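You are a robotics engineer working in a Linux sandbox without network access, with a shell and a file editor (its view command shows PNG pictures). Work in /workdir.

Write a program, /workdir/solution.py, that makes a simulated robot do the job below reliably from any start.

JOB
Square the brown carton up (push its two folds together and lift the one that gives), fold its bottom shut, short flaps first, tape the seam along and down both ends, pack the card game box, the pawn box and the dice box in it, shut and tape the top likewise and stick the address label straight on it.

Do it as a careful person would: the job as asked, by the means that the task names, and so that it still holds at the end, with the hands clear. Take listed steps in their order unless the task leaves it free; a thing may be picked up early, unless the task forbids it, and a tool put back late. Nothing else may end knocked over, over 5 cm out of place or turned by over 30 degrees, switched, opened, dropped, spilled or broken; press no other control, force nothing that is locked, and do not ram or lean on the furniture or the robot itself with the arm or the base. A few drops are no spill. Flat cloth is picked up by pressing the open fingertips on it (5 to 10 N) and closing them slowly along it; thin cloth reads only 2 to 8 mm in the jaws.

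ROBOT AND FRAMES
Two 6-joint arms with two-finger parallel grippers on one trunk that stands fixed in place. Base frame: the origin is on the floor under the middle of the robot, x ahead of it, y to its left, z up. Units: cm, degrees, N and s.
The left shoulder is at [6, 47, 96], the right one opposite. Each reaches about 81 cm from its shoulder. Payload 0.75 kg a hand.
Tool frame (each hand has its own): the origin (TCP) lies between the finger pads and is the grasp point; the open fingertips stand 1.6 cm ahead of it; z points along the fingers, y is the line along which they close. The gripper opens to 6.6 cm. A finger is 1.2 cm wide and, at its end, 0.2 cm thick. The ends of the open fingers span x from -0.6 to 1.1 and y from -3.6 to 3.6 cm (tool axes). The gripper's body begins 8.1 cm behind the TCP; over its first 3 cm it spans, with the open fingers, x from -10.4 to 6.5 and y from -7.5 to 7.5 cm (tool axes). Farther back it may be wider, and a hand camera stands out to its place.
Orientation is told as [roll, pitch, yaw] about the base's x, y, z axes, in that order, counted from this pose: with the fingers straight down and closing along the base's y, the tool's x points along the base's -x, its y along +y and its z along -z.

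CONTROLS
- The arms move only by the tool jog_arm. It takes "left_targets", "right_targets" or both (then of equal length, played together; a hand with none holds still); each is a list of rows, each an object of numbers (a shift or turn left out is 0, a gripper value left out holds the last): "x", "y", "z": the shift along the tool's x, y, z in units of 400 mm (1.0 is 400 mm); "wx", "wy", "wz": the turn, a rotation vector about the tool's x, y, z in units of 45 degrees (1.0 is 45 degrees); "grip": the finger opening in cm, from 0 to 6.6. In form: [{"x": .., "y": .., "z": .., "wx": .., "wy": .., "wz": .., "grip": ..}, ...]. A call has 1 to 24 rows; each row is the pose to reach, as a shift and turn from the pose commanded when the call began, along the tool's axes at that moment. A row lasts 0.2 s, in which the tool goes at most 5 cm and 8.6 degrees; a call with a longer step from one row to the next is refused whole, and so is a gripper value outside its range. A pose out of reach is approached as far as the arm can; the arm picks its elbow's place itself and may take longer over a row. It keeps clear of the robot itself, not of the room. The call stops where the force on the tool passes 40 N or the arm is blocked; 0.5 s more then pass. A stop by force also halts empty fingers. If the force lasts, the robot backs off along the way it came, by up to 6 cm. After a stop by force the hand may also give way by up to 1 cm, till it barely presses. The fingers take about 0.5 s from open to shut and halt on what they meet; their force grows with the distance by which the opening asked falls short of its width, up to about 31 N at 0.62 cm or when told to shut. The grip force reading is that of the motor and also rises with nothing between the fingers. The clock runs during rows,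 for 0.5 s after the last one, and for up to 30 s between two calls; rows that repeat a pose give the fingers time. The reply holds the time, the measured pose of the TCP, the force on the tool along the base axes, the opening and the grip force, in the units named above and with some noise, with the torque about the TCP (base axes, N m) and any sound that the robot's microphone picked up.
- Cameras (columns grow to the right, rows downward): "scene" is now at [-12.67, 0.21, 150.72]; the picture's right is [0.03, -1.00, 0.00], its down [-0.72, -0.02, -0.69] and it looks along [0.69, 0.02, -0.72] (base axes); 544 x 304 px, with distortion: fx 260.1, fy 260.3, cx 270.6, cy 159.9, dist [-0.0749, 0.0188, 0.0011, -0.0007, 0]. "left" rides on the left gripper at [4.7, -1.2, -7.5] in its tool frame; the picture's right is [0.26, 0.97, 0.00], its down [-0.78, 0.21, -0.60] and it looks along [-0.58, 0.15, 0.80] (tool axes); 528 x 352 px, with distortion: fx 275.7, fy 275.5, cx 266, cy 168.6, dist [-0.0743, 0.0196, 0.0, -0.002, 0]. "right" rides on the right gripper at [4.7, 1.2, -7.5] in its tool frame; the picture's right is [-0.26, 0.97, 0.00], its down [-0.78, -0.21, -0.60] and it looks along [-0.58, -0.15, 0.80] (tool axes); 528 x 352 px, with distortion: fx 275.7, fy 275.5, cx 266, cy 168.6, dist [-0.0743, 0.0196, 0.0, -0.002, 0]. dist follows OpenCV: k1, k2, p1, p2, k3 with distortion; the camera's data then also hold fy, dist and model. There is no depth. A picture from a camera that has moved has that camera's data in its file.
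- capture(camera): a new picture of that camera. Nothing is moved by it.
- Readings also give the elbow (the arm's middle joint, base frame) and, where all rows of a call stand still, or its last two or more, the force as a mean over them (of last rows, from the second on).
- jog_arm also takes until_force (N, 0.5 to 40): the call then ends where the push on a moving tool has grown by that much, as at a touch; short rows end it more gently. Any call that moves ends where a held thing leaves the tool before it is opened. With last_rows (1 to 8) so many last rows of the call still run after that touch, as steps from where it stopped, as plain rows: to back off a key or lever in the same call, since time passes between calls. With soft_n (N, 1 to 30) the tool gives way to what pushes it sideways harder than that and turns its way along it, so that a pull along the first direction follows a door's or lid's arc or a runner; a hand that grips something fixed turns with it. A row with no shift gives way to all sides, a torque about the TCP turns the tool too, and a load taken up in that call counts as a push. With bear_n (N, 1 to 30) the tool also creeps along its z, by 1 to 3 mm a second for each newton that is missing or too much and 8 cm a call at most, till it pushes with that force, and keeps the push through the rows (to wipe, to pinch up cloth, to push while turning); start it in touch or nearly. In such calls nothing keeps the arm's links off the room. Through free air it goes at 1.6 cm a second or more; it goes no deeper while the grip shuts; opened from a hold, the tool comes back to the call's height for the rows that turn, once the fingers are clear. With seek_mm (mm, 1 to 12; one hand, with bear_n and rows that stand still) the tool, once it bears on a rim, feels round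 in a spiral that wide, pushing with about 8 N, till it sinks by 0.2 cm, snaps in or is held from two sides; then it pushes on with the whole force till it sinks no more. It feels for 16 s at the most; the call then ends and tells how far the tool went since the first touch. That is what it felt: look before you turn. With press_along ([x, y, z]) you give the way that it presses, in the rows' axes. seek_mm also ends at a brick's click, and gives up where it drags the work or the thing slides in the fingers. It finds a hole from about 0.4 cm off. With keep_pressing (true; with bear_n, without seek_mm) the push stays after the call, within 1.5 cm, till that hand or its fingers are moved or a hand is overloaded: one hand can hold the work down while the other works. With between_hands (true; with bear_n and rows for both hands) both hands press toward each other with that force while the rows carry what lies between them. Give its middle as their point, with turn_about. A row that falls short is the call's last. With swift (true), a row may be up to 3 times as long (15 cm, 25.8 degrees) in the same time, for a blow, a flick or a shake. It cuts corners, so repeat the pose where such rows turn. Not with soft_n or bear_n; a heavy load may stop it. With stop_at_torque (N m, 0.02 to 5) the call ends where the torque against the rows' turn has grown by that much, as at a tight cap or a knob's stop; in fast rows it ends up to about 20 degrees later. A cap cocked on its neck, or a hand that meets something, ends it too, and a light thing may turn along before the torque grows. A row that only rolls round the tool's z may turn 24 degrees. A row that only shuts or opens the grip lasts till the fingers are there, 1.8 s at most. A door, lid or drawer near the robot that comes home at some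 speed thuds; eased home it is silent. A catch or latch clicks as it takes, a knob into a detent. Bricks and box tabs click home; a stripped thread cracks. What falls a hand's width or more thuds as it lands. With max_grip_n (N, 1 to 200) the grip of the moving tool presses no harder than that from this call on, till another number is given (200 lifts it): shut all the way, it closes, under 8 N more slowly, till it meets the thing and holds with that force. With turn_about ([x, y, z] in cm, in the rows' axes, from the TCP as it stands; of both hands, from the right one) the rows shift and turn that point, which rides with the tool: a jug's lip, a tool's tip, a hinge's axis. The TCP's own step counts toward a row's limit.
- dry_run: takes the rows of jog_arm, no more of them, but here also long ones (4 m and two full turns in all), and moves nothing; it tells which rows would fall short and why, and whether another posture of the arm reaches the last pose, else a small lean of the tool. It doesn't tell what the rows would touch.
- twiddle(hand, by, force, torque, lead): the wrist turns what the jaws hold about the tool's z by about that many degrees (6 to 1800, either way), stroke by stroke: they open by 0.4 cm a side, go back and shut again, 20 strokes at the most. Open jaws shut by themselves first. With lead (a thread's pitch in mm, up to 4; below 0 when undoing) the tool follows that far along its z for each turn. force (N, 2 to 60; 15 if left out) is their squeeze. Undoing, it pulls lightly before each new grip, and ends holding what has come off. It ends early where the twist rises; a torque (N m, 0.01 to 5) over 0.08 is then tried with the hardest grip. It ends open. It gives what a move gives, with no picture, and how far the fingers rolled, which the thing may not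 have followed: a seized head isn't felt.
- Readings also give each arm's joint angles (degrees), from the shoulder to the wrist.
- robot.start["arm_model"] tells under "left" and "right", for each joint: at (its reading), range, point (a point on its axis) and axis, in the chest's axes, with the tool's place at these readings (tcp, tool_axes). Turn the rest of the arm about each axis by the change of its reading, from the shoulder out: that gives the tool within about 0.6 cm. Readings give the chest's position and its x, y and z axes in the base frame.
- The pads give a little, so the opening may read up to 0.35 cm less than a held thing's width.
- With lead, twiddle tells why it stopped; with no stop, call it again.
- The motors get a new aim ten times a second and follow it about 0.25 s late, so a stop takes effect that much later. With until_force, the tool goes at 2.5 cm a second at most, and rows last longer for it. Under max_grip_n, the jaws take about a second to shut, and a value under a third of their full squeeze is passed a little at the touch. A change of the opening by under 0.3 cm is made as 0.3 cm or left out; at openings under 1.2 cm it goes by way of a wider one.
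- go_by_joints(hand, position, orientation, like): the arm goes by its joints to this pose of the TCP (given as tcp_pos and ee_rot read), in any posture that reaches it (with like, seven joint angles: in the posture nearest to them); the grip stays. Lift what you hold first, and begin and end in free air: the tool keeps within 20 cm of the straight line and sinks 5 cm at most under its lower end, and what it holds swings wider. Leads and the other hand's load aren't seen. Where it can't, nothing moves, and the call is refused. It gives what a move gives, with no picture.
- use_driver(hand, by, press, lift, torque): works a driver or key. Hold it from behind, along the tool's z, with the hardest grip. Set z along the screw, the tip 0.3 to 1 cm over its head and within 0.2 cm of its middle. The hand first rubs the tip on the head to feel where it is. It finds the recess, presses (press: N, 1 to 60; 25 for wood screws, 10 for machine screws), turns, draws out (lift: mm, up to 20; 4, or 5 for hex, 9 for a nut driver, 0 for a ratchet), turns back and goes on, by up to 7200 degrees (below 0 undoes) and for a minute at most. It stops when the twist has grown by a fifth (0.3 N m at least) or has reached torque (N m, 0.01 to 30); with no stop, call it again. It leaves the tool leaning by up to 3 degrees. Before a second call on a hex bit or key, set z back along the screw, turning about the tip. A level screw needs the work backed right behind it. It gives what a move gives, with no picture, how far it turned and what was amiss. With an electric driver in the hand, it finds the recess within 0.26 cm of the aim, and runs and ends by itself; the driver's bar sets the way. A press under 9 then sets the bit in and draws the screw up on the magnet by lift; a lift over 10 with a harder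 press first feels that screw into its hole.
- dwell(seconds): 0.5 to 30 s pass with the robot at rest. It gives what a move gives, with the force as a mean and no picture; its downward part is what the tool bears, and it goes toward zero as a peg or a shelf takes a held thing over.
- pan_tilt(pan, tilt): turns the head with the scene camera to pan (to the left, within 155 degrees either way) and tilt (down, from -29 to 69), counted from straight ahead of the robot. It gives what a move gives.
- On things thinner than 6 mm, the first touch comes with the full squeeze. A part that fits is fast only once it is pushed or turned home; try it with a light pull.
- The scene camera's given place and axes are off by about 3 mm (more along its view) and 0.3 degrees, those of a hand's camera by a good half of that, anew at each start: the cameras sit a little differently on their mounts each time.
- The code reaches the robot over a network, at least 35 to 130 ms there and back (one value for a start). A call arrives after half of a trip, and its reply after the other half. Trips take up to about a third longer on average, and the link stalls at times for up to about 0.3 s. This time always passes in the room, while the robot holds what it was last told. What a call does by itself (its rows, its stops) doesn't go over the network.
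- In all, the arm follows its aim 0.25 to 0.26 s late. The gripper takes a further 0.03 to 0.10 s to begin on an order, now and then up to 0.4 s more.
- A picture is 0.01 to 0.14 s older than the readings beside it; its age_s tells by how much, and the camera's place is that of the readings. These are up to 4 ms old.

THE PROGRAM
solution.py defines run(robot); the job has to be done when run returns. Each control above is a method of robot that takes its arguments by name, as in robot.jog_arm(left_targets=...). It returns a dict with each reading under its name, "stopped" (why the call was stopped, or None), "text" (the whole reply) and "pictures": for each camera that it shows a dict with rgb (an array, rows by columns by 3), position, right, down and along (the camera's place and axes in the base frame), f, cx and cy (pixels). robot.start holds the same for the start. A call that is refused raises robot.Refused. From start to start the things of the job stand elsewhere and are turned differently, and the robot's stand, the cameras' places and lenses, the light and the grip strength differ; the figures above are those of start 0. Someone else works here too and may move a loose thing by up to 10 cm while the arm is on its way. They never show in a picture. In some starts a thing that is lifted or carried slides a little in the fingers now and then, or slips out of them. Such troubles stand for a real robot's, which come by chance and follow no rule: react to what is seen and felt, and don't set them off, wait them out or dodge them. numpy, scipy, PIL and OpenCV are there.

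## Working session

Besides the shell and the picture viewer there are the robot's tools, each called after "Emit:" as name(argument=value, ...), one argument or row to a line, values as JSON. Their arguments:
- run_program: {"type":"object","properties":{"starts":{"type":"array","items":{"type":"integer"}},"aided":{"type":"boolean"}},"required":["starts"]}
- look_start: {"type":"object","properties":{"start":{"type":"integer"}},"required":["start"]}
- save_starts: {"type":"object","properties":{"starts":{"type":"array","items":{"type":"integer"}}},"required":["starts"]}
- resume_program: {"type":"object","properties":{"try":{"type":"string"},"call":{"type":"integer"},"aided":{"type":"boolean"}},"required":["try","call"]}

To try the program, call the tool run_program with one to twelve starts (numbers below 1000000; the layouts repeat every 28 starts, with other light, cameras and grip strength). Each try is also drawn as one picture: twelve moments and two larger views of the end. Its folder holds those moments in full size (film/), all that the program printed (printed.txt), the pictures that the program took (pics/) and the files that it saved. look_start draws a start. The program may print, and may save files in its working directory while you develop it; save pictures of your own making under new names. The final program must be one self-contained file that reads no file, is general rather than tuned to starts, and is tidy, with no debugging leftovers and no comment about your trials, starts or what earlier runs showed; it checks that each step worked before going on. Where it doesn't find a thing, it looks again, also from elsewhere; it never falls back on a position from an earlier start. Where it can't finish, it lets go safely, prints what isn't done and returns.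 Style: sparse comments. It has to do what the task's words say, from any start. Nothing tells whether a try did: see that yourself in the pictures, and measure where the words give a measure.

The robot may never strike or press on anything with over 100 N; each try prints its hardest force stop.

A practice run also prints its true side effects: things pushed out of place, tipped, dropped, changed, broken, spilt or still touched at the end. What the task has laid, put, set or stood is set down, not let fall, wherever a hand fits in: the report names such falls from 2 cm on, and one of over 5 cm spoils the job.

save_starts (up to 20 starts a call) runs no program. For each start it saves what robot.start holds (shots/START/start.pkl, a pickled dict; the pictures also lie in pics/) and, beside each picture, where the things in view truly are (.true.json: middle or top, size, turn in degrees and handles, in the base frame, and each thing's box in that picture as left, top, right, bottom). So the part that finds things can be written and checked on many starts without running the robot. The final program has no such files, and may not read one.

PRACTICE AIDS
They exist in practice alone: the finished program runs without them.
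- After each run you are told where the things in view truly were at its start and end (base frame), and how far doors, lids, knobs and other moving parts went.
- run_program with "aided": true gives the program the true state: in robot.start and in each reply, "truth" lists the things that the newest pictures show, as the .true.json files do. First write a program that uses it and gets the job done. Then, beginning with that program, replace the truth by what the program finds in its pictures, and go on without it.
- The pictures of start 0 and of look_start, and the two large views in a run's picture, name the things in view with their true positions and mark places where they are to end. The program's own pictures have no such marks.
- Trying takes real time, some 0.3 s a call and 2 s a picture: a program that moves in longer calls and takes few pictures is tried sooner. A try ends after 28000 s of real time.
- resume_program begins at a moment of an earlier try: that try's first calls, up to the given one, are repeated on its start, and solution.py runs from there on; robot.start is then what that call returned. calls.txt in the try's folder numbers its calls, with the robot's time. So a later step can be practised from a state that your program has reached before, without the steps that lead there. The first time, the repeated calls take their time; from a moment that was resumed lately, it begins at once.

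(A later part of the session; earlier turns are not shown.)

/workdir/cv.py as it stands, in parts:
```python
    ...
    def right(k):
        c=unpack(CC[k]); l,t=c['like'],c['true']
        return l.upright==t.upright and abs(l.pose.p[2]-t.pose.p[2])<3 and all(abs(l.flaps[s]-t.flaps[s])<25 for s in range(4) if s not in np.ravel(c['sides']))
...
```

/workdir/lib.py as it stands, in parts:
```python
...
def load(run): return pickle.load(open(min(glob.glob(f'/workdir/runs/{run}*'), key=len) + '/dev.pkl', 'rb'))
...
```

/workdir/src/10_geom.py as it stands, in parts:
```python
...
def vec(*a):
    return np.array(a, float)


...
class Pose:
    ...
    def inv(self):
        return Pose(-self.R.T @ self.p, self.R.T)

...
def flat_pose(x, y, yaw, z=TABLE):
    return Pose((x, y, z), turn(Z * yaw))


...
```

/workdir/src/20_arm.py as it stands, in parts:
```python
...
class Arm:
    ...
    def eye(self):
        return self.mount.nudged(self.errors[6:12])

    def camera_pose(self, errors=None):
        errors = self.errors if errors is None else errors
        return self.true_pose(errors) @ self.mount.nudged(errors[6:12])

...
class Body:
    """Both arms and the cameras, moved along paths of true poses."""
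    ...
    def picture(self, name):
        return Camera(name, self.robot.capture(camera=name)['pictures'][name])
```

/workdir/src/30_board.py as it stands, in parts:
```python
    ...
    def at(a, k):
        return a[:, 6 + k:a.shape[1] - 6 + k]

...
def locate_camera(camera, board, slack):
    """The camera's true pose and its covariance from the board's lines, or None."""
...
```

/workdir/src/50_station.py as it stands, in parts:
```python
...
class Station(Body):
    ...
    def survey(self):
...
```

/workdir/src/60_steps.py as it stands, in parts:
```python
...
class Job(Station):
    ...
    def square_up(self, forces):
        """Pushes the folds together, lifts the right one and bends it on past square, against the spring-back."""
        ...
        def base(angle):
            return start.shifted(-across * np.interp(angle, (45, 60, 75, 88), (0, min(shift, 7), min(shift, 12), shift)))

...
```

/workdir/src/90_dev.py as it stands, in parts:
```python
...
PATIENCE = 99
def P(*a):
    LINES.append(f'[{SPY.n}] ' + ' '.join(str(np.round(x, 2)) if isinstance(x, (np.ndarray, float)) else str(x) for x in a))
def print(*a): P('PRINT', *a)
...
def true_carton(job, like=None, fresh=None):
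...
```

View /workdir/runs/111_start301/film.png

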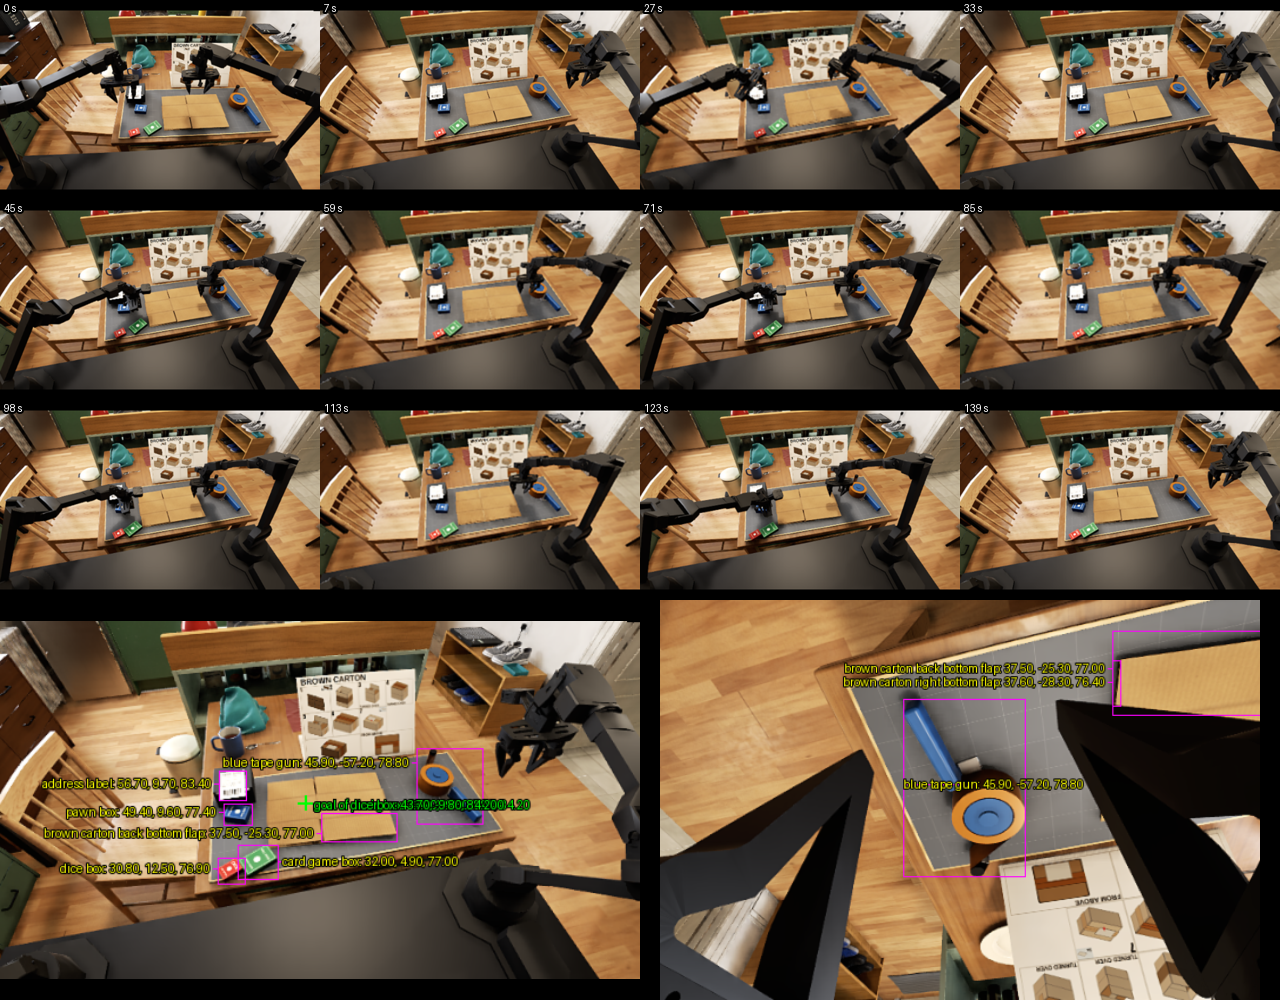

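```bash
cd /workdir; for r in 095_start102 097_start124; do ./lg $r | sed -n '/shift/,/at square/p' | head -12 | cut -c1-150; done; echo; for d in runs/10[49]_start*; do echo -n "$(basename $d) $(grep -m1 shift $d/log.txt | cut -d' ' -f2-) "; ./lg $(basename $d) | grep -m2 " tip " | sed 's/.*\] \([lr]\) tip \[[^]]*\]/\1/; s/ w .*//' | tr '\n' ' '; ./lg $(basename $d) | grep -m1 "\] C " | grep -o "th [0-9.]*"; done
```

```text
[19] shift 6 lean (0, 25)
[22] see [49.2 -23.6 76.8] yaw 81.7 z [0.99 -0.14 0] th 3.8 [0 0 0 0] q0.98 err [-0.5 -0] 0.3 th+2 [0 0 0 0]
[25] PRINT the fold slipped off the fingers; trying again
[25] at square_up press
[30] shift 6 lean (0, 5)
[33] see [45.3 -18.7 77.7] yaw 82.6 z [0.99 -0.13 0] th 10.1 [0 0 0 0] q0.98 err [-1.9 0.7] -1.3 th+8 [0 0 0 0]
[36] PRINT the fold slipped off the fingers; trying again
[36] at square_up press
[41] shift 8.24 lean (0, 0)
[44] see [43.7 -16.7 76.8] yaw 82.0 z [0.99 -0.14 0] th 3.4 [0 0 0 0] q0.99 err [-0.5 -0.1] 0.0 th+1 [0 0 0 0]
[47] PRINT the fold slipped off the fingers; trying again
[47] at square_up press
[24] shift 15.67 lean (15, 0)
[27] see [48 -9.4 76.7] yaw 79.5 z [0.98 -0.18 0] th 2.9 [0 0 0 0] q0.59 err [-0.4 -0.1] -0.7 th+1 [0 0 0 0]
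[31] l tip [49.1 10.9 76.3] miss [-0.5 0.4 1.1 0.4 0.2 0.1] F [-1.9 18.6 3.4] w 0.0
[31] r tip [42.9 -23.4 78.6] miss [1 -0.1 -0.5 -0.1 0.8 -0.1] F [-1.9 -12.7 -4.7] w 6.6
[32] C [48.9 -8.8 77.3] yaw 78.1 z [0.98 -0.21 0] th 7.2 [0 -0 0 0]
[33] l tip [49 10.8 76.3] miss [-0.5 0.4 1 0.3 0.1 0.1] F [2.7 14 -0.8] w 0.0
[33] r tip [43.1 -23.2 80.6] miss [1.1 -0.1 -0.7 -0 0.6 -0.1] F [-1.5 -13.4 -2.4] w 6.61
[34] C [49 -8.8 78.2] yaw 78.3 z [0.98 -0.2 0] th 14.4 [0 -0 0 0]
[48] see [45.3 -22.5 76.6] yaw 133.2 z [0.73 0.68 0] th 2.0 [0 0 0 0] q0.57 err [-1.5 -5.2] 52.5 th-89 [0 0 0 0]
[48] PRINT the carton has sprung back; trying again
[48] at square_up
[53] shift -1.06 lean (0, 0)

104_start119 shift 12.47 lean (0, 0) l miss [-0.6 -0.1 1.4 0.6 -0.1 0.3] F [-0.9 14.8 7] r miss [1 0 -0.6 -0.1 0.4 -0.2] F [1.4 -14.6 -3.1] th 7.9
104_start120 shift 8.0 lean (0, 5) l miss [-0.5 0.2 0.7 0.2 0.1 -0.1] F [0.2 14.1 0.6] r miss [0.9 0 -0.4 -0 0.5 -0.1] F [-1.2 -12.5 -3.5] th 8.6
104_start124 shift 15.69 lean (15, 0) l miss [-0.3 0.2 0.6 0.2 0.2 0.1] F [1.9 14.4 2.5] r miss [1 -0.1 -0.3 -0.2 0.8 -0] F [-2 -12.3 -4.1] th 7.8
104_start126 shift 6 lean (0, 15) l miss [-0.8 0.1 0.5 0.2 -0.2 0.3] F [2 14.5 3] r miss [0.8 -0 -0.3 -0 0.6 -0.1] F [-1.2 -12.1 -3.3] th 8.6
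104_start128 shift 13.14 lean (0, 0) l miss [-0.5 0 0.9 0.5 0.2 0.2] F [-3.6 16.5 3.8] r miss [1 0.1 -0.7 -0.1 0.7 0] F [1 -12.8 -2.5] th 8.9
104_start149 shift 6 lean (0, 15) l miss [-0.5 0.2 0.4 0.1 -0.1 -0] F [-1 14.7 2.6] r miss [0.8 -0 -0.7 0.1 0.4 0] F [-0.5 -12.4 -3.5] th 8.1
104_start153 shift 10.79 lean (15, 0) l miss [-0.6 0.3 0.7 0.2 -0.1 0.2] F [-0.7 15.8 3.2] r miss [1.1 -0.8 -0.1 0.1 0.7 -0] F [-1.1 -11.9 -3] th 8.1
104_start207 shift 6 lean (0, 5) l miss [-0.7 0.1 0.8 0.5 -0.1 0.3] F [0.8 15.4 8.2] r miss [0.8 -0 -0.3 -0 0.7 -0.1] F [-2.4 -11.7 -3.6] th 8.5
104_start231 shift 11.75 lean (0, 0) l miss [-0.3 0.2 0.8 0.3 0.1 0] F [-5.3 17.9 3.8] r miss [1.1 0.3 -0.7 -0.2 0.6 -0.1] F [1.8 -12.4 -3.4] th 7.2
104_start253 shift 6 lean (0, 20) l miss [-0.6 0.1 0.5 0.4 -0.1 0.1] F [6.7 11.7 3] r miss [0.8 -0 -0.5 -0.1 0.6 -0.1] F [-4 -12.2 -4.8] th 7.8
104_start271 shift 16.29 lean (0, 0) l miss [-0.4 0.2 0.7 0.3 0.2 0.1] F [-2.8 16.6 1.8] r miss [1.2 0.1 -0.4 -0.3 0.8 -0.1] F [-0.8 -13.5 -2.9] th 7.9
104_start284 shift 16.93 lean (0, 0) l miss [-0.2 0 0.8 0.1 -0 0.1] F [-2.6 15 2.9] r miss [1.1 0.1 -0.4 -0.2 0.6 -0.1] F [1.2 -12.9 -3.2] th 7.3
109_start48 shift 6 lean (0, 0) l miss [-0.6 0 0.6 0.1 -0.2 0.3] F [-3.3 18.6 4.8] r miss [0.7 0.1 -0.5 -0 0.5 0] F [-1.1 -12.9 -3.5] th 8.5
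109_start49 shift 6 lean (15, 20) l miss [-0.7 0.2 0 0.1 -0.2 0.2] F [-2.3 18.7 4.4] r miss [0.9 0 -0.4 0 0.5 -0] F [0.1 -12.7 -3.1] th 8.9
109_start50 shift 6 lean (0, 30) l miss [-0.8 -0 0.5 0.2 -0.3 0.3] F [2.8 12.3 2.6] r miss [0.9 0.1 -0.7 0.2 0.3 -0] F [-1.1 -14.2 -3.4] th 9.6
109_start51 shift 6 lean (15, 25) l miss [-0.6 -0.3 -0.4 0.3 -0.2 0.2] F [-0.5 16.9 6.8] r miss [1 -0.1 -0.8 0.1 0.4 -0.1] F [-1.6 -13 -3.9] th 8.5
109_start52 shift 15.58 lean (0, 0) l miss [-0.6 0.1 1.3 0.4 0.1 0.3] F [-5.9 16.9 5.6] r miss [0.8 0.4 -0.7 -0.4 0.8 -0.1] F [-0.3 -12.9 -3.6] th 8.4
109_start53 shift 12.64 lean (0, 0) l miss [-0.7 -0.2 0.9 0.6 0 0.3] F [1 15.1 6.1] r miss [1 0.3 -0.5 -0.3 0.6 -0.2] F [0.1 -14.8 -3.7] th 7.7
109_start54 shift 6 lean (0, 30) l miss [-0.5 0 0.2 0.2 -0 0] F [-1.2 16.1 3.3] r miss [0.9 0.1 -0.7 0 0.4 -0.1] F [-2.4 -13.1 -2.6] th 7.7
109_start55 shift 18.14 lean (0, 0) l miss [-0.3 0.2 0.9 0.2 0.1 0.1] F [-2.3 16.4 4.8] r miss [0.8 0.5 -0.4 -0.3 0.6 -0.1] F [0.2 -13.2 -3.2] th 8.5
109_start76 shift 6 lean (0, 0) l miss [-0.5 0.2 0.9 0.2 -0.2 0.4] F [-3.4 19.2 6.6] r miss [0.7 0.1 -0.4 -0.1 0.5 -0] F [-0.9 -14.3 -3.7] th 2.0
109_start77 shift 6 lean (15, 20) l miss [-0.9 0 0.2 0.2 -0.3 0.2] F [-0.1 14.4 2.5] r miss [0.8 -0 -0.6 0.1 0.5 -0] F [0.3 -12.4 -2.6] th 8.8
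109_start78 shift 6 lean (0, 25) l miss [-0.9 -0 0.6 0.3 -0.1 0.3] F [3.8 12.3 2.6] r miss [0.7 0.1 -0.3 0 0.4 -0] F [-2.2 -13.2 -4.2] th 9.0
109_start79 shift 6 lean (15, 25) l miss [-0.7 0 -0 0.3 -0.2 0.2] F [1.3 13.9 4.6] r miss [0.9 -0.2 -0.8 0.1 0.5 -0] F [-0.8 -13.2 -2.6] th 8.9
```

```bash
cd /workdir && sed -n 95,129p src/90_dev.py | cut -c1-220; sed -n 165,189p src/90_dev.py | cut -c1-200; cat exp/common.py | cut -c1-200; ./lg 095_start102 | sed -n '1,24p' | cut -c1-150; sed -n 20,30p runs/111_start301/calls.txt | cut -c1-200
```

```text
    open('log.txt', 'w').write('\n'.join(LINES) + '\n')


SIDES = ('left', 'right', 'back', 'front')
def true_carton(job, like=None, fresh=None):
    f = {k[13:]: t for k, t in (fresh or SPY.fresh).items() if k.startswith('brown carton ') and 'now' in t}
    old = {k[13:]: t for k, t in SPY.truth.items() if k.startswith('brown carton ') and 'now' in t}
    w = [t['now'] if 'back' not in k else 180 - t['now'] for k, t in [*f.items(), *old.items()] if 'wall' in k]
    c = Carton(Pose(), w[0]); a, b = [], []
    if 'brown carton' in (fresh or SPY.fresh): f['front wall'] = dict((fresh or SPY.fresh)['brown carton'])
    for k, t in f.items():
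        side = SIDES.index(k.split()[0])
        if 'wall' in k: m, _, _, n = c.wall(side); a.append(m + 0.2 * n); b.append(t['centre'])
        else:
            h, d, _ = c.flap(side, t['now'], 1 if 'top' in k else -1); a += [h, h + 4 * d]; b += [t['pivot'], t['centre']]
    a, b = np.array(a), np.array(b)
    assert len(a) > 3
    R = Rotation.align_vectors(b - b.mean(0), a - a.mean(0))[0].as_matrix()
    w_ = W(job) @ Pose(b.mean(0) - R @ a.mean(0), R); p, R = w_.p, w_.R
    sx, sz = max(itertools.product((1, -1), (1, -1)), key=lambda s: np.trace(like.pose.R.T @ R @ np.diag([s[0], s[0] * s[1], 3 * s[1]])))
    names = SIDES[:2][::sx] + SIDES[2:][::sx * sz]
    flaps = [{**old, **f}.get(f"{n} {'top' if sz > 0 else 'bottom'} flap", {}).get('now', np.nan) for n in names]
    return Carton(Pose(p, R @ np.diag([sx, sx * sz, sz])), w[0] if sz > 0 else 180 - w[0], np.where(np.isnan(flaps), like.flaps, flaps), like.sealed)
def true_offset(job):
    t = SPY.truth['packing board']['centre']
    return np.r_[job.board.p[:2] - t[:2], 0]
def W(job):
    t = SPY.truth['packing board']
    return job.board @ flat_pose(*t['centre'][:2], job.board.yaw + wrap(t['yaw'] + 90 - job.board.yaw, 180)).inv()
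def CS(c): return f'{np.round(c.pose.p, 1)} yaw {c.pose.yaw:.1f} ' + (f'z {c.pose.R[:, 2]} ' if c.pose.R[2, 2] < 0.9997 else '') + f'th {c.angle:.1f} {np.round(c.flaps)}'
def TC(job, look=True):
    if look: job.picture('scene')
    if not SPY.fresh: return job.carton
    try: c = true_carton(job, job.carton); P('  C', CS(c)); return c
    except Exception: P('  C?')
    return c
def draw(seen, size=330, evidence=False):
    q, sight, shape = seen; cam = sight.camera
    if not shape: return cv2.resize(cam.image.astype(np.uint8), (size, size))
    uv = cam.project(shape[0]); c = (uv.max((0, 1)) + uv.min((0, 1))) / 2; k = size / (np.ptp(uv, axis=(0, 1)).max() * 1.25 + 10)
    im = cam.image
    if evidence: im = im * 0.4 + (cv2.resize(sight.evidence, im.shape[1::-1])[..., None] + 1) * 75
    im = cv2.warpAffine(im, np.c_[np.eye(2) * k, size / 2 - k * c], (size, size), flags=cv2.INTER_CUBIC).clip(0, 255).astype(np.uint8)
    for f, w in zip(*shape):
        for i in range(4):
            pts = np.linspace(f[i], f[(i + 1) % 4], 14)
            for p in cam.project(pts)[in_view(cam.pose.p, pts, shape[0]) & (w[i] > 0)]: cv2.circle(im, tuple(np.round((p - c) * k + size / 2).astype(int).tolist()), 1, (0, 255, 255), -1)
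    cv2.putText(im, f'{q:.2f}', (3, 14), 0, 0.5, (255, 255, 0), 1); return im
def sheet(tiles, cols=5, name='/workdir/tmp/m.png'):
    tiles = tiles + [0 * tiles[0]] * (-len(tiles) % cols)
    cv2.imwrite(name, np.vstack([np.hstack(tiles[i:i + cols]) for i in range(0, len(tiles), cols)])[..., ::-1])
ROLL = []
def TR(s, push):
    G = held_gun(s.body)
    if push.any() or SPY.last.get('heard'):
        p = s.top.inv() @ G.p if G else s.roller(); ROLL.append(f"({p[0]:.1f},{p[1]:.1f},{p[2]:.1f}){SPY.last.get('heard', '')[:1].upper()}")
def DROP(j, name): pass
def INSIDE(j):
    floor = flat_pose(*j.carton.pose.p[:2], j.carton.pose.yaw)
    P('  boxes', *[f"{n[0]} {np.round(floor.inv() @ W(j) @ SPY.fresh[n]['centre'], 1)} {wrap(SPY.fresh[n]['yaw'] + 90 - floor.yaw, 180):.0f}/{SPY.fresh[n]['tilt']}" for n in BOXES if n in SPY.fresh an
def watch(arm, eye, target, up=-1):
    z = unit(np.asarray(target, float) - eye); cam = Pose(eye, aim(z, -up * Z))
    return cam @ arm.eye.inv()
def LT(j, cam='left'):
    j.picture(cam); t = SPY.fresh.get('address label')
    if t: P('  L', t['centre'], t.get('yaw'), t.get('tilt'), t.get('size'), 'in tool', j.left.pose.inv() @ (t['centre'] + true_offset(j)), [k for k in SPY.fresh if 'label' in k])
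runs/095_start102
[18] see tape gun q0.94 err [-0.1 -0.4] -1 
[18] see label q1.00 err [-0.2 -0.1] 0 
[18] see card game box q1.00 err [-0.1 -0.1] 1 
[18] see pawn box q0.95 err [-0.2 -0.3] 0 
[18] see dice box q0.99 err [-0.3 -0.3] 1 
[19] see [49.2 -23.6 76.8] yaw 81.8 z [0.99 -0.14 0] th 3.7 [0 0 0 0] q0.99 
[19] shift 6 lean (0, 25)
[22] see [49.2 -23.6 76.8] yaw 81.7 z [0.99 -0.14 0] th 3.8 [0 0 0 0] q0.98 err [-0.5 -0] 0.3 th+2 [0 0 0 0]
[25] PRINT the fold slipped off the fingers; trying again
[25] at square_up press
[30] see [45.5 -18.9 77.7] yaw 81.7 z [0.99 -0.14 0] th 9.8 [0 0 0 0] q0.98 
[30] shift 6 lean (0, 5)
[33] see [45.3 -18.7 77.7] yaw 82.6 z [0.99 -0.13 0] th 10.1 [0 0 0 0] q0.98 err [-1.9 0.7] -1.3 th+8 [0 0 0 0]
[36] PRINT the fold slipped off the fingers; trying again
[36] at square_up press
[41] see [43.8 -16.7 76.7] yaw 82.1 z [0.99 -0.14 0] th 3.1 [0 0 0 0] q1.00 
[41] shift 8.24 lean (0, 0)
[44] see [43.7 -16.7 76.8] yaw 82.0 z [0.99 -0.14 0] th 3.4 [0 0 0 0] q0.99 err [-0.5 -0.1] 0.0 th+1 [0 0 0 0]
[47] PRINT the fold slipped off the fingers; trying again
[47] at square_up press
[52] see [42.4 -13.5 76.7] yaw 84.1 z [0.99 -0.1 0] th 3.0 [0 0 0 0] q1.00 
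[52] shift 11.42 lean (0, 0)
[55] see [42.2 -13.5 76.9] yaw 84.4 z [1 -0.1 0] th 4.1 [0 0 0 0] q0.99 err [-0.6 -0] 0.4 th+2 [0 0 0 0]
20 40.7 s jog_arm
21 44.8 s jog_arm
22 44.8 s capture
23 48.3 s jog_arm
24 49.4 s jog_arm
25 51.0 s jog_arm
26 55.0 s jog_arm
27 58.9 s jog_arm
28 61.1 s jog_arm
29 61.1 s capture
30 66.9 s jog_arm
```

```bash
cd /workdir && grep -n "^def S(" -A6 src/90_dev.py | cut -c1-220; cat > exp/sq.py <<'E'
HELP = False; PATIENCE = 1
class Enough(Exception): pass
def experiment(j):
    j.survey()
    plain = Body.drive; state = dict(n=0)
    def drive(self, paths, *a, **k):
        plain(self, paths, *a, **k)
        if k.get('push') or k.get('speed') == 5:
            state['n'] = state['n'] + 1 if k.get('push') else 0
            self.picture('scene'); base = true_carton(self, self.carton) if SPY.fresh else self.carton
            th = base.angle; base = base.base; base = flat_pose(*base.p[:2], base.yaw)
            cam = self.picture('left').at(self.left.camera_pose()); self.picture('right')
            f = locate_camera(cam, self.board, 0.7)
            pt = vec(-0.55, 0, 1.6)
            seen = base.inv() @ (f[0] @ self.left.eye.inv()) @ pt - (0, 11, 0) if f else None
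            P('  @', state['n'], 'C', base.p[:2], th, 'L', np.round(base.inv() @ self.left.pose @ pt - (0, 11, 0), 2), 'goal', np.round(base.inv() @ self.left.goal @ pt - (0, 11, 0), 2), 'seen', None if seen is None else np.round(seen, 2), self.left.force,
              'R', np.round(base.inv() @ self.right.pose @ vec(0, 3.3, 1.6), 1), self.right.force)
            if state['n'] == 3: raise Enough
    Body.drive = drive
    try: j.square_up(iter((12,)))
    except (Enough, Failed) as e: P('END', e)
E
./mk exp/sq.py
```

```text
60:def S(*arms):
61-    for a in arms: P(a.name[0], 'tip', np.round(a.pose @ (1.6 * Z), 1), 'miss', np.round(a.pose.minus(a.goal), 1), 'F', a.force, 'w', a.opening)
62-
63-
64-def run(robot):
65-    global SPY, RESUME
66-    if RESUME and ' ' in RESUME[0]:
```

Emit:
run_program(
  starts=[301,102,76,77],
  aided=true,
)

```text
start 301: the program ran to its end; ended at 54 s after 38 calls; force stops 0; side effects: parcel board is still touched; swap carton is still touched; swap carton back is still touched; swap carton left is still touched; picture: runs/112_start301/film.png
truly, at the start (base frame, cm): brown carton middle [45.2, -17.6, 76.1], turned -91.0 degrees; card game box middle [33.6, -0.2, 77.0], turned -147.0 degrees; brown carton inside top [40.8, -17.5, 84.2], turned -91.0 degrees; pawn box middle [47.5, 6.5, 77.4], turned -8.0 degrees; dice box middle [31.3, 9.9, 76.9], turned -162.0 degrees; address label middle [56.7, 9.7, 83.4], turned -91.0 degrees; brown carton left bottom flap middle [36.5, -14.4, 76.7], turned to 0.0 degrees (shut 90.0, open 0.0); brown carton front bottom flap middle [36.1, -17.4, 76.1], turned to 0.0 degrees (shut 90.0, open 0.0); brown carton left wall middle [45.3, -14.6, 76.7], turned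 to 2.0 degrees (shut 90.0, open 0.0); brown carton back bottom flap middle [35.8, -33.4, 77.0], turned to 0.0 degrees (shut 90.0, open 0.0); packing board middle [47.1, -25.6, 75.4], turned -91.0 degrees; brown carton back wall middle [44.9, -33.5, 77.0], turned to 178.0 degrees (shut 90.0, open 0.0); brown carton left top flap middle [54.0, -14.7, 76.7], turned to 0.0 degrees (shut 90.0, open 0.0); brown carton front top flap middle [54.3, -17.7, 76.1], turned to 0.0 degrees (shut 90.0, open 0.0); brown carton back top flap middle [54.0, -33.7, 77.0], turned to 0.0 degrees (shut 90.0, open 0.0); label feeder middle [59.3, 9.7, 79.6], turned -91.0 degrees
truly, at the end (base frame, cm): brown carton middle [45.4, -16.6, 77.0], turned -92.0 degrees; card game box middle [33.6, 0.3, 77.0], turned -148.0 degrees; brown carton inside top [41.0, -16.3, 85.2], turned -92.0 degrees; pawn box middle [47.5, 6.5, 77.4], turned -8.0 degrees; dice box middle [31.3, 9.9, 76.9], turned -162.0 degrees; address label middle [56.7, 9.7, 83.4], turned -91.0 degrees; brown carton back wall middle [45.0, -32.5, 78.1], turned to 178.0 degrees (shut 90.0, open 0.0); brown carton left wall middle [45.5, -13.5, 77.6], turned to 2.0 degrees (shut 90.0, open 0.0); brown carton back bottom flap middle [35.9, -32.3, 78.1], turned to 0.0 degrees (shut 90.0, open 0.0); brown carton left bottom flap middle [36.8, -13.3, 77.6], turned to 0.0 degrees (shut 90.0, open 0.0); brown carton front bottom flap middle [36.3, -16.3, 77.0], turned to 0.0 degrees (shut 90.0, open 0.0); brown carton left top flap middle [54.3, -13.8, 77.6], turned to 0.0 degrees (shut 90.0, open 0.0); brown carton back top flap middle [54.1, -32.8, 78.1], turned to 0.0 degrees (shut 90.0, open 0.0); packing board middle [47.1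, -25.6, 75.4], turned -91.0 degrees; brown carton front top flap middle [54.6, -16.8, 77.0], turned to 0.0 degrees (shut 90.0, open 0.0); blue tape gun middle [45.9, -57.2, 78.8], turned 9.0 degrees
truly, parts that move: brown carton left bottom flap turns from 90 (shut) to 0 (open) degrees: 0 at the start, 0 to 0 on the way, 0 at the end; brown carton front bottom flap turns from 90 (shut) to 0 (open) degrees: 0 at the start, 0 to 0 on the way, 0 at the end; brown carton left wall turns from 90 (shut) to 0 (open) degrees: 2 at the start, 2 to 2 on the way, 2 at the end; brown carton back bottom flap turns from 90 (shut) to 0 (open) degrees: 0 at the start, 0 to 0 on the way, 0 at the end; brown carton back wall turns from 90 (shut) to 0 (open) degrees: 178 at the start, 178 to 178 on the way, 178 at the end; brown carton left top flap turns from 90 (shut) to 0 (open) degrees: 0 at the start, 0 to 0 on the way, 0 at the end; brown carton front top flap turns from 90 (shut) to 0 (open) degrees: 0 at the start, 0 to 0 on the way, 0 at the end; brown carton back top flap turns from 90 (shut) to 0 (open) degrees: 0 at the start, 0 to 0 on the way, 0 at the end

start 102: the program ran to its end; ended at 54 s after 38 calls; force stops 0; side effects: parcel board is still touched; swap carton is still touched; swap carton back is still touched; swap carton left is still touched; picture: runs/112_start102/film.png
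truly, at the start (base frame, cm): card game box middle [42.5, 4.5, 77.0], turned -122.0 degrees; brown carton inside top [45.3, -15.1, 84.2], turned -98.0 degrees; pawn box middle [53.1, 19.2, 77.4], turned 13.0 degrees; dice box middle [40.4, 19.2, 76.9], turned -101.0 degrees; address label middle [64.5, 9.9, 83.4], turned -98.0 degrees; brown carton left bottom flap middle [41.5, -11.5, 76.7], turned to 0.0 degrees (shut 90.0, open 0.0); brown carton front bottom flap middle [40.7, -14.4, 76.1], turned to 0.0 degrees (shut 90.0, open 0.0); brown carton back bottom flap middle [38.4, -30.2, 77.0], turned to 0.0 degrees (shut 90.0, open 0.0); brown carton left wall middle [50.1, -12.7, 76.7], turned to 2.0 degrees (shut 90.0, open 0.0); brown carton back wall middle [47.4, -31.5, 77.0], turned to 178.0 degrees (shut 90.0, open 0.0); packing board middle [50.5, -23.9, 75.4], turned -98.0 degrees; brown carton left top flap middle [58.8, -14.0, 76.7], turned to 0.0 degrees (shut 90.0, open 0.0); brown carton front top flap middle [58.7, -17.0, 76.1], turned to 0.0 degrees (shut 90.0, open 0.0); label feeder middle [67.1, 9.6, 79.6], turned -98.0 degrees; brown carton back top flap middle [56.4, -32.8, 77.0], turned to 0.0 degrees (shut 90.0, open 0.0)
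truly, at the end (base frame, cm): brown carton middle [50.0, -15.3, 77.0], turned -100.0 degrees; card game box middle [42.5, 4.5, 77.0], turned -122.0 degrees; brown carton inside top [45.7, -14.4, 85.1], turned -100.0 degrees; pawn box middle [53.1, 19.2, 77.4], turned 13.0 degrees; dice box middle [40.4, 19.2, 76.9], turned -101.0 degrees; address label middle [64.5, 9.9, 83.4], turned -98.0 degrees; brown carton back wall middle [47.4, -31.0, 78.2], turned to 178.0 degrees (shut 90.0, open 0.0); brown carton left wall middle [50.5, -12.3, 77.6], turned to 2.0 degrees (shut 90.0, open 0.0); brown carton left bottom flap middle [41.9, -10.9, 77.6], turned to 0.0 degrees (shut 90.0, open 0.0); brown carton back bottom flap middle [38.4, -29.5, 78.2], turned to 0.0 degrees (shut 90.0, open 0.0); brown carton front bottom flap middle [41.0, -13.8, 77.0], turned to 0.0 degrees (shut 90.0, open 0.0); brown carton back top flap middle [56.4, -32.6, 78.2], turned to 0.0 degrees (shut 90.0, open 0.0); brown carton left top flap middle [59.2, -13.8, 77.5], turned to 0.0 degrees (shut 90.0, open 0.0); packing board middle [50.5, -23.9, 75.4], turned -98.0 degrees; blue tape gun middle [45.4, -55.1, 78.8], turned 2.0 degrees; brown carton front top flap middle [59.0, -16.8, 76.9], turned to 0.0 degrees (shut 90.0, open 0.0)
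truly, parts that move: brown carton left bottom flap turns from 90 (shut) to 0 (open) degrees: 0 at the start, 0 to 0 on the way, 0 at the end; brown carton front bottom flap turns from 90 (shut) to 0 (open) degrees: 0 at the start, 0 to 0 on the way, 0 at the end; brown carton back bottom flap turns from 90 (shut) to 0 (open) degrees: 0 at the start, 0 to 0 on the way, 0 at the end; brown carton left wall turns from 90 (shut) to 0 (open) degrees: 2 at the start, 2 to 2 on the way, 2 at the end; brown carton back wall turns from 90 (shut) to 0 (open) degrees: 178 at the start, 178 to 178 on the way, 178 at the end; brown carton left top flap turns from 90 (shut) to 0 (open) degrees: 0 at the start, 0 to 0 on the way, 0 at the end; brown carton front top flap turns from 90 (shut) to 0 (open) degrees: 0 at the start, 0 to 0 on the way, 0 at the end; brown carton back top flap turns from 90 (shut) to 0 (open) degrees: 0 at the start, 0 to 0 on the way, 0 at the end

start 76: the program ran to its end; ended at 55 s after 38 calls; force stops 0; side effects: parcel board is still touched; swap carton back is still touched; swap carton left is still touched; swap carton is still touched; picture: runs/112_start76/film.png
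truly, at the start (base frame, cm): brown carton middle [42.4, -11.9, 76.1], turned -91.0 degrees; card game box middle [33.2, 4.9, 77.0], turned 79.0 degrees; brown carton inside top [38.0, -11.8, 84.2], turned -91.0 degrees; pawn box middle [44.9, 19.5, 77.4], turned 17.0 degrees; dice box middle [33.2, 13.9, 76.9], turned -122.0 degrees; address label middle [54.0, 15.3, 83.4], turned -91.0 degrees; brown carton front bottom flap middle [33.3, -11.7, 76.1], turned to 0.0 degrees (shut 90.0, open 0.0); brown carton left bottom flap middle [33.7, -8.7, 76.7], turned to 0.0 degrees (shut 90.0, open 0.0); label feeder middle [56.6, 15.3, 79.6], turned -91.0 degrees; brown carton back bottom flap middle [33.0, -27.7, 77.0], turned to 0.0 degrees (shut 90.0, open 0.0); brown carton left wall middle [42.5, -8.9, 76.7], turned to 2.0 degrees (shut 90.0, open 0.0); brown carton back wall middle [42.1, -27.9, 77.0], turned to 178.0 degrees (shut 90.0, open 0.0); packing board middle [44.3, -20.0, 75.4], turned -91.0 degrees; brown carton left top flap middle [51.2, -9.1, 76.7], turned to 0.0 degrees (shut 90.0, open 0.0); brown carton front top flap middle [51.6, -12.1, 76.1], turned to 0.0 degrees (shut 90.0, open 0.0); brown carton back top flap middle [51.2, -28.1, 77.0], turned to 0.0 degrees (shut 90.0, open 0.0)
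truly, at the end (base frame, cm): brown carton middle [42.7, -11.6, 77.0], turned -92.0 degrees; card game box middle [33.2, 4.9, 77.0], turned 79.0 degrees; brown carton inside top [38.3, -11.3, 85.2], turned -92.0 degrees; pawn box middle [44.9, 19.5, 77.4], turned 17.0 degrees; dice box middle [33.2, 13.9, 76.9], turned -122.0 degrees; address label middle [54.0, 15.3, 83.4], turned -91.0 degrees; brown carton back wall middle [42.1, -27.5, 78.2], turned to 178.0 degrees (shut 90.0, open 0.0); brown carton left wall middle [42.8, -8.5, 77.7], turned to 2.0 degrees (shut 90.0, open 0.0); brown carton back bottom flap middle [33.0, -27.2, 78.3], turned to 0.0 degrees (shut 90.0, open 0.0); brown carton left bottom flap middle [34.1, -8.2, 77.7], turned to -0.0 degrees (shut 90.0, open 0.0); brown carton front bottom flap middle [33.6, -11.2, 77.1], turned to 0.0 degrees (shut 90.0, open 0.0); brown carton back top flap middle [51.2, -27.9, 78.2], turned to 0.0 degrees (shut 90.0, open 0.0); brown carton left top flap middle [51.6, -8.9, 77.6], turned to 0.0 degrees (shut 90.0, open 0.0); packing board middle [44.3, -20.0, 75.4], turned -91.0 degrees; brown carton front top flap middle [51.8, -11.9, 77.0], turned to 0.1 degrees (shut 90.0, open 0.0); blue tape gun middle [43.0, -51.5, 78.8], turned 9.0 degrees
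truly, parts that move: brown carton front bottom flap turns from 90 (shut) to 0 (open) degrees: 0 at the start, 0 to 0 on the way, 0 at the end; brown carton left bottom flap turns from 90 (shut) to 0 (open) degrees: 0 at the start, 0 to 0 on the way, -0 at the end; brown carton back bottom flap turns from 90 (shut) to 0 (open) degrees: 0 at the start, 0 to 0 on the way, 0 at the end; brown carton left wall turns from 90 (shut) to 0 (open) degrees: 2 at the start, 2 to 2 on the way, 2 at the end; brown carton back wall turns from 90 (shut) to 0 (open) degrees: 178 at the start, 178 to 178 on the way, 178 at the end; brown carton left top flap turns from 90 (shut) to 0 (open) degrees: 0 at the start, 0 to 0 on the way, 0 at the end; brown carton front top flap turns from 90 (shut) to 0 (open) degrees: 0 at the start, 0 to 0.1 on the way, 0.1 at the end; brown carton back top flap turns from 90 (shut) to 0 (open) degrees: 0 at the start, 0 to 0 on the way, 0 at the end

start 77: the program ran to its end; ended at 56 s after 38 calls; force stops 0; side effects: parcel board is still touched; swap carton is still touched; swap carton back is still touched; swap carton left is still touched; picture: runs/112_start77/film.png
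truly, at the start (base frame, cm): brown carton middle [45.2, -17.6, 76.1], turned -91.0 degrees; card game box middle [33.6, -0.2, 77.0], turned -147.0 degrees; brown carton inside top [40.8, -17.5, 84.2], turned -91.0 degrees; pawn box middle [47.5, 6.5, 77.4], turned -8.0 degrees; dice box middle [31.3, 9.9, 76.9], turned -162.0 degrees; address label middle [56.7, 9.7, 83.4], turned -91.0 degrees; label feeder middle [59.3, 9.7, 79.6], turned -91.0 degrees; brown carton left bottom flap middle [36.5, -14.4, 76.7], turned to 0.0 degrees (shut 90.0, open 0.0); brown carton front bottom flap middle [36.1, -17.4, 76.1], turned to 0.0 degrees (shut 90.0, open 0.0); brown carton left wall middle [45.3, -14.6, 76.7], turned to 2.0 degrees (shut 90.0, open 0.0); brown carton back bottom flap middle [35.8, -33.4, 77.0], turned to 0.0 degrees (shut 90.0, open 0.0); packing board middle [47.1, -25.6, 75.4], turned -91.0 degrees; brown carton back wall middle [44.9, -33.5, 77.0], turned to 178.0 degrees (shut 90.0, open 0.0); brown carton left top flap middle [54.0, -14.7, 76.7], turned to 0.0 degrees (shut 90.0, open 0.0); brown carton front top flap middle [54.3, -17.7, 76.1], turned to 0.0 degrees (shut 90.0, open 0.0); brown carton back top flap middle [54.0, -33.7, 77.0], turned to 0.0 degrees (shut 90.0, open 0.0)
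truly, at the end (base frame, cm): brown carton middle [45.5, -17.4, 76.3], turned -91.0 degrees; card game box middle [33.6, -0.2, 77.0], turned -147.0 degrees; brown carton inside top [41.0, -17.5, 84.5], turned -91.0 degrees; dice box middle [31.3, 9.9, 76.9], turned -162.0 degrees; address label middle [56.7, 9.7, 83.4], turned -91.0 degrees; brown carton back wall middle [45.1, -33.3, 78.8], turned to 171.2 degrees (shut 90.0, open 0.0); brown carton right bottom flap middle [36.3, -36.1, 77.1], turned to -0.0 degrees (shut 90.0, open 0.0); brown carton left wall middle [45.5, -14.3, 78.0], turned to 8.8 degrees (shut 90.0, open 0.0); brown carton left bottom flap middle [36.8, -14.1, 78.0], turned to 0.0 degrees (shut 90.0, open 0.0); brown carton back bottom flap middle [35.9, -33.1, 78.8], turned to 0.0 degrees (shut 90.0, open 0.0); brown carton front bottom flap middle [36.3, -17.2, 76.3], turned to 0.0 degrees (shut 90.0, open 0.0); brown carton back top flap middle [54.2, -33.5, 78.8], turned to 0.0 degrees (shut 90.0, open 0.0); brown carton left top flap middle [54.3, -14.5, 78.0], turned to 0.0 degrees (shut 90.0, open 0.0); blue tape gun middle [45.9, -57.2, 78.8], turned 9.0 degrees; packing board middle [47.1, -25.6, 75.4], turned -91.0 degrees; brown carton front top flap middle [54.6, -17.6, 76.3], turned to 0.0 degrees (shut 90.0, open 0.0)
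truly, parts that move: brown carton left bottom flap turns from 90 (shut) to 0 (open) degrees: 0 at the start, 0 to 0 on the way, 0 at the end; brown carton front bottom flap turns from 90 (shut) to 0 (open) degrees: 0 at the start, 0 to 0 on the way, 0 at the end; brown carton left wall turns from 90 (shut) to 0 (open) degrees: 2 at the start, 2 to 8.8 on the way, 8.8 at the end; brown carton back bottom flap turns from 90 (shut) to 0 (open) degrees: 0 at the start, 0 to 0 on the way, 0 at the end; brown carton back wall turns from 90 (shut) to 0 (open) degrees: 178 at the start, 171.2 to 178 on the way, 171.2 at the end; brown carton left top flap turns from 90 (shut) to 0 (open) degrees: 0 at the start, 0 to 0 on the way, 0 at the end; brown carton front top flap turns from 90 (shut) to 0 (open) degrees: 0 at the start, 0 to 0 on the way, 0 at the end; brown carton back top flap turns from 90 (shut) to 0 (open) degrees: 0 at the start, 0 to 0 on the way, 0 at the end
```

```bash
cd /workdir && for s in 301 102 76 77; do ./lg 112_start$s | grep "@\|END\|shift\|runs\|surpr\|see \[" | cut -c1-200; done
```

```text
runs/112_start301
[15] surprises [1.09 7.27 0.49 0.21 0.21 1.15] [0.32 0.66]
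[19] see [45.1 -24.9 76.9] yaw 88.4 z [1 -0.03 0] th 4.3 [0 0 0 0] q0.99 err [-0.2 -0.1] -0.6 th+2 [0 0 0 0]
[19] shift 6 lean (0, 15)
[22] see [44.9 -24.9 77] yaw 88.3 z [1 -0.03 0] th 5.2 [0 0 0 0] q0.97 err [-0.4 -0.1] -0.8 th+3 [0 0 0 0]
[26] @ 0 C [45.51 -16.48] 2.0 L [-2.56 0.47 1.52] goal [-2.6 1.08 0.71] seen [-2.35 0.76 1.84] [-4.7 6.6 8.2] R [-3 -21.8 1.1] [0.8 -0.1 2.2]
[30] @ 1 C [45.51 -16.48] 2.0 L [-2.32 0.22 1.49] goal [-2.6 0.77 0.41] seen None [-6.2 7.3 15.5] R [-3 -21.8 1.1] [1.3 -0.9 3.5]
[34] @ 2 C [45.68 -15.74] 2.0 L [-2.48 -1.55 1.51] goal [-2.84 -0.89 0.43] seen None [-4.1 21.1 12.8] R [-3.1 -20.3 1.2] [-4.6 -10.6 0.3]
[38] @ 3 C [45.72 -15.76] 2.0 L [-2.51 -1.55 1.51] goal [-2.87 -0.87 0.5] seen None [1.2 11 6.2] R [-3.1 -20.3 3] [-0.3 -10.7 -3.5]
[38] END 
runs/112_start102
[15] surprises [3.32 3.29 0.53 0.32 0.3 0.15] [0.3 0.59]
[19] see [49.2 -23.7 76.9] yaw 81.5 z [0.99 -0.15 0] th 4.2 [0 0 0 0] q0.99 err [-0.3 0] 0.2 th+2 [0 0 0 0]
[19] shift 6 lean (0, 25)
[22] see [49.1 -23.7 76.9] yaw 81.5 z [0.99 -0.15 0] th 4.4 [0 0 0 0] q0.98 err [-0.4 0.1] 0.1 th+2 [0 0 0 0]
[26] @ 0 C [50.61 -15.51] 2.0 L [-2.55 1.32 0.78] goal [-2.7 1.17 0.71] seen None [-5.1 5.1 3.2] R [-2.9 -21.7 1.1] [0.3 0.5 2.3]
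[30] @ 1 C [50.61 -15.51] 2.0 L [-2.33 1.03 0.75] goal [-2.7 0.87 0.41] seen None [-5.9 8 11.1] R [-2.9 -21.6 1.1] [1.1 -0.5 2.1]
[34] @ 2 C [50.98 -15.39] 2.0 L [-2.95 -0.34 0.8] goal [-3.38 -0.31 0.43] seen None [0.8 16.9 7.7] R [-2.7 -20.5 1.1] [-7.8 -15 4.3]
[38] @ 3 C [50.99 -15.43] 2.0 L [-2.97 -0.34 0.8] goal [-3.36 -0.25 0.5] seen None [-1.2 19.1 6.1] R [-2.7 -20.4 3] [-1.6 -13.3 -3.6]
[38] END 
runs/112_start76
[15] surprises [3.59 3.68 0.2 0.2 0.23 0.18] [0.3 0.64]
[19] see [42.4 -19.6 76.7] yaw 88.8 z [1 -0.02 0] th 3.0 [0 0 0 0] q0.99 err [-0 -0.1] 0.2 th+1 [0 0 0 0]
[19] shift 6 lean (0, 0)
[22] see [42.3 -19.5 76.8] yaw 88.7 z [1 -0.02 0] th 3.5 [0 0 0 0] q0.99 err [-0.1 -0.1] 0.1 th+1 [0 0 0 0]
[26] @ 0 C [42.58 -10.84] 2.0 L [-2.39 0.67 0.91] goal [-2.64 0.75 0.71] seen None [-5.5 6.3 5.4] R [-2.5 -22 1.1] [0.7 -0.1 2.1]
[30] @ 1 C [42.58 -10.84] 2.0 L [-2.29 0.52 0.88] goal [-2.64 0.45 0.41] seen None [-5.2 8.1 14.3] R [-2.5 -22 1.1] [0.8 0.6 1.7]
[34] @ 2 C [42.81 -10.97] 2.0 L [-2.74 -0.53 0.91] goal [-2.97 -0.36 0.43] seen None [-6.1 25.5 14.2] R [-2.6 -20.5 1.1] [-4.5 -16.5 1.6]
[38] @ 3 C [42.87 -11.05] 2.0 L [-2.78 -0.5 0.92] goal [-3.04 -0.29 0.5] seen None [-1.3 18.6 5] R [-2.6 -20.5 3] [-0.7 -15.6 -4.4]
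[38] END 
runs/112_start77
[15] surprises [1.01 7.08 0.27 0.8 0.53 0.65] [0.31 0.67]
[19] see [44.8 -25 76.6] yaw 88.8 z [1 -0.02 0] th 2.0 [0 0 0 0] q0.99 err [0.1 -0.2] 0.1 th+0 [0 0 0 0]
[19] shift 6 lean (15, 20)
[22] see [44.6 -24.9 76.7] yaw 88.7 z [1 -0.02 0] th 3.0 [0 0 0 0] q0.96 err [-0.1 -0.1] 0.0 th+1 [0 0 0 0]
[26] @ 0 C [44.82 -16.39] 2.0 L [-2.21 0.97 0.71] goal [-2.41 0.89 0.71] seen [-2.51 1 0.64] [-2.8 6.5 3.2] R [-2.4 -21.9 1.2] [0.7 -0.1 1.5]
[30] @ 1 C [44.82 -16.39] 2.0 L [-2.11 0.75 0.72] goal [-2.41 0.59 0.41] seen [-2.4 0.79 0.64] [-3.6 6.8 11] R [-2.4 -21.9 1.1] [0.6 -1.1 3.1]
[34] @ 2 C [45.12 -16.55] 2.0 L [-2.43 -0.29 0.73] goal [-2.8 -0.19 0.43] seen [-2.77 -0.2 0.65] [-2.8 21.7 8.7] R [-2.6 -20.3 1.1] [-5.1 -15.4 3.4]
[38] @ 3 C [45.11 -16.61] 8.8 L [-2.45 -0.28 0.73] goal [-2.75 -0.12 0.5] seen [-2.79 -0.21 0.65] [-0.7 18.1 3.4] R [-2.5 -20.2 3.1] [0.4 -14.1 -3.6]
[38] END 
```

```bash
cd /workdir && sed -n '/^def locate_camera/,$p' src/30_board.py; sed -n 1,20p src/30_board.py; python3 - <<'E'
from lib import *
d=load('112_start301'); print([(e['n'],d['pics'][e['n']][0]) for e in d['log'] if e['n'] in d['pics']])
E
./pic 3 1 112_start301:9 112_start301:12 112_start301:15 112_start301:25 112_start301:33 112_start77:33
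```

```text
def locate_camera(camera, board, slack):
    """The camera's true pose and its covariance from the board's lines, or None."""
    spread = np.repeat([slack, 0.25 * slack + 0.2], 3)
    starts = [np.r_[w, 0.0, 0, 0] for w in itertools.product((0, -5, 5) if slack > 2 else (0,), repeat=3)]
    reaches = (16, 9, 5, 3) if slack > 1 else (8, 4, 3)
    fits = [fit_board(lambda x: (camera.at(camera.pose.nudged(x)), board), x, spread, reaches) for x in starts]
    x, count, J = max(fits, key=lambda fit: fit[1] - 20 * np.linalg.norm(fit[0][3:]))
    if count < 50 or np.abs(x / spread).max() > 4:
        return None
    return camera.pose.nudged(x), np.linalg.inv(J.T @ J / 0.5 ** 2 + np.diag(0.1 / spread ** 2))


def ground(camera, centre, half, step, z=TABLE):
    """The picture laid flat on a level: colours and points on a grid along the axes of centre."""
    a, b = np.meshgrid(*(np.arange(-h, h + 1e-6, step) for h in half), indexing='ij')
    points = centre @ np.stack([a, b, 0 * a], -1)
    points[..., 2] = z
    return camera.sample(points), points


def find_board(camera):
    """The board's pose: x away from the robot, y to the left along its length."""
    places = np.array(list(itertools.product(np.arange(25, 76, 1.5), np.arange(-50, 31, 1.5), [TABLE])))
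    rim, outward = LINE_POINTS[ON_RIM][::3], np.cross(LINE_TANGENTS[ON_RIM][::3], Z)
    warmth, best = np.log((camera.image[..., 0] + 10) / (camera.image[..., 2] + 10)), (0, None)
    for yaw in range(-30, 31, 2):
        mat, wood = (camera.sample(places[:, None] + (rim + k * outward) @ turn(-Z * yaw), warmth) for k in (-1.2, 1.8))
        scores = np.nan_to_num((wood - mat) / 0.35).clip(0, 1).mean(1)
        best = max(best, (scores.max(), vec(*places[scores.argmax(), :2], yaw)), key=lambda choice: choice[0])

    def place(x):
        """Blur and the camera's own error change the size that the board seems to have."""
        return camera, flat_pose(*(best[1] + x[:3])) @ Pose(R=np.diag([*(1 + x[3:] / MAT), 1]))

    find_board.score = best[0] #dev
    if best[0] < 0.5:
        return None
    return flat_pose(*(best[1] + fit_board(place, np.zeros(5), vec(3, 3, 3, 2, 2), (6, 4, 3))[0][:3]))


MAT, GREY = (18.4, 43.4), 105.0


def board_lines():
    """Points and tangents on the mat's 5 cm grid and, running clockwise, on its rim."""
    points, tangents, rim = [], [], []
    for axis in (0, 1):
        along = np.eye(3)[1 - axis]
        runs = np.arange(0.6 - MAT[1 - axis], MAT[1 - axis] - 0.5, 1.0)
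        grid = [(c, 1, False) for c in range(-40, 41, 5) if abs(c) < MAT[axis] - 1]
        for place, way, edge in grid + [(s * MAT[axis], s * (1 - 2 * axis), True) for s in (-1, 1)]:
            points += [np.eye(3)[axis] * place + along * r for r in runs]
            tangents += [along * way] * len(runs)
            rim += [edge] * len(runs)
    return np.array(points), np.array(tangents), np.array(rim)


LINE_POINTS, LINE_TANGENTS, ON_RIM = board_lines()
[(6, 'scene'), (8, 'right'), (9, 'left'), (11, 'right'), (12, 'left'), (14, 'right'), (15, 'left'), (18, 'scene'), (19, 'scene'), (22, 'scene'), (24, 'scene'), (25, 'left'), (26, 'right'), (28, 'scene'), (29, 'left'), (30, 'right'), (32, 'scene'), (33, 'left'), (34, 'right'), (36, 'scene'), (37, 'left'), (38, 'right')]
```

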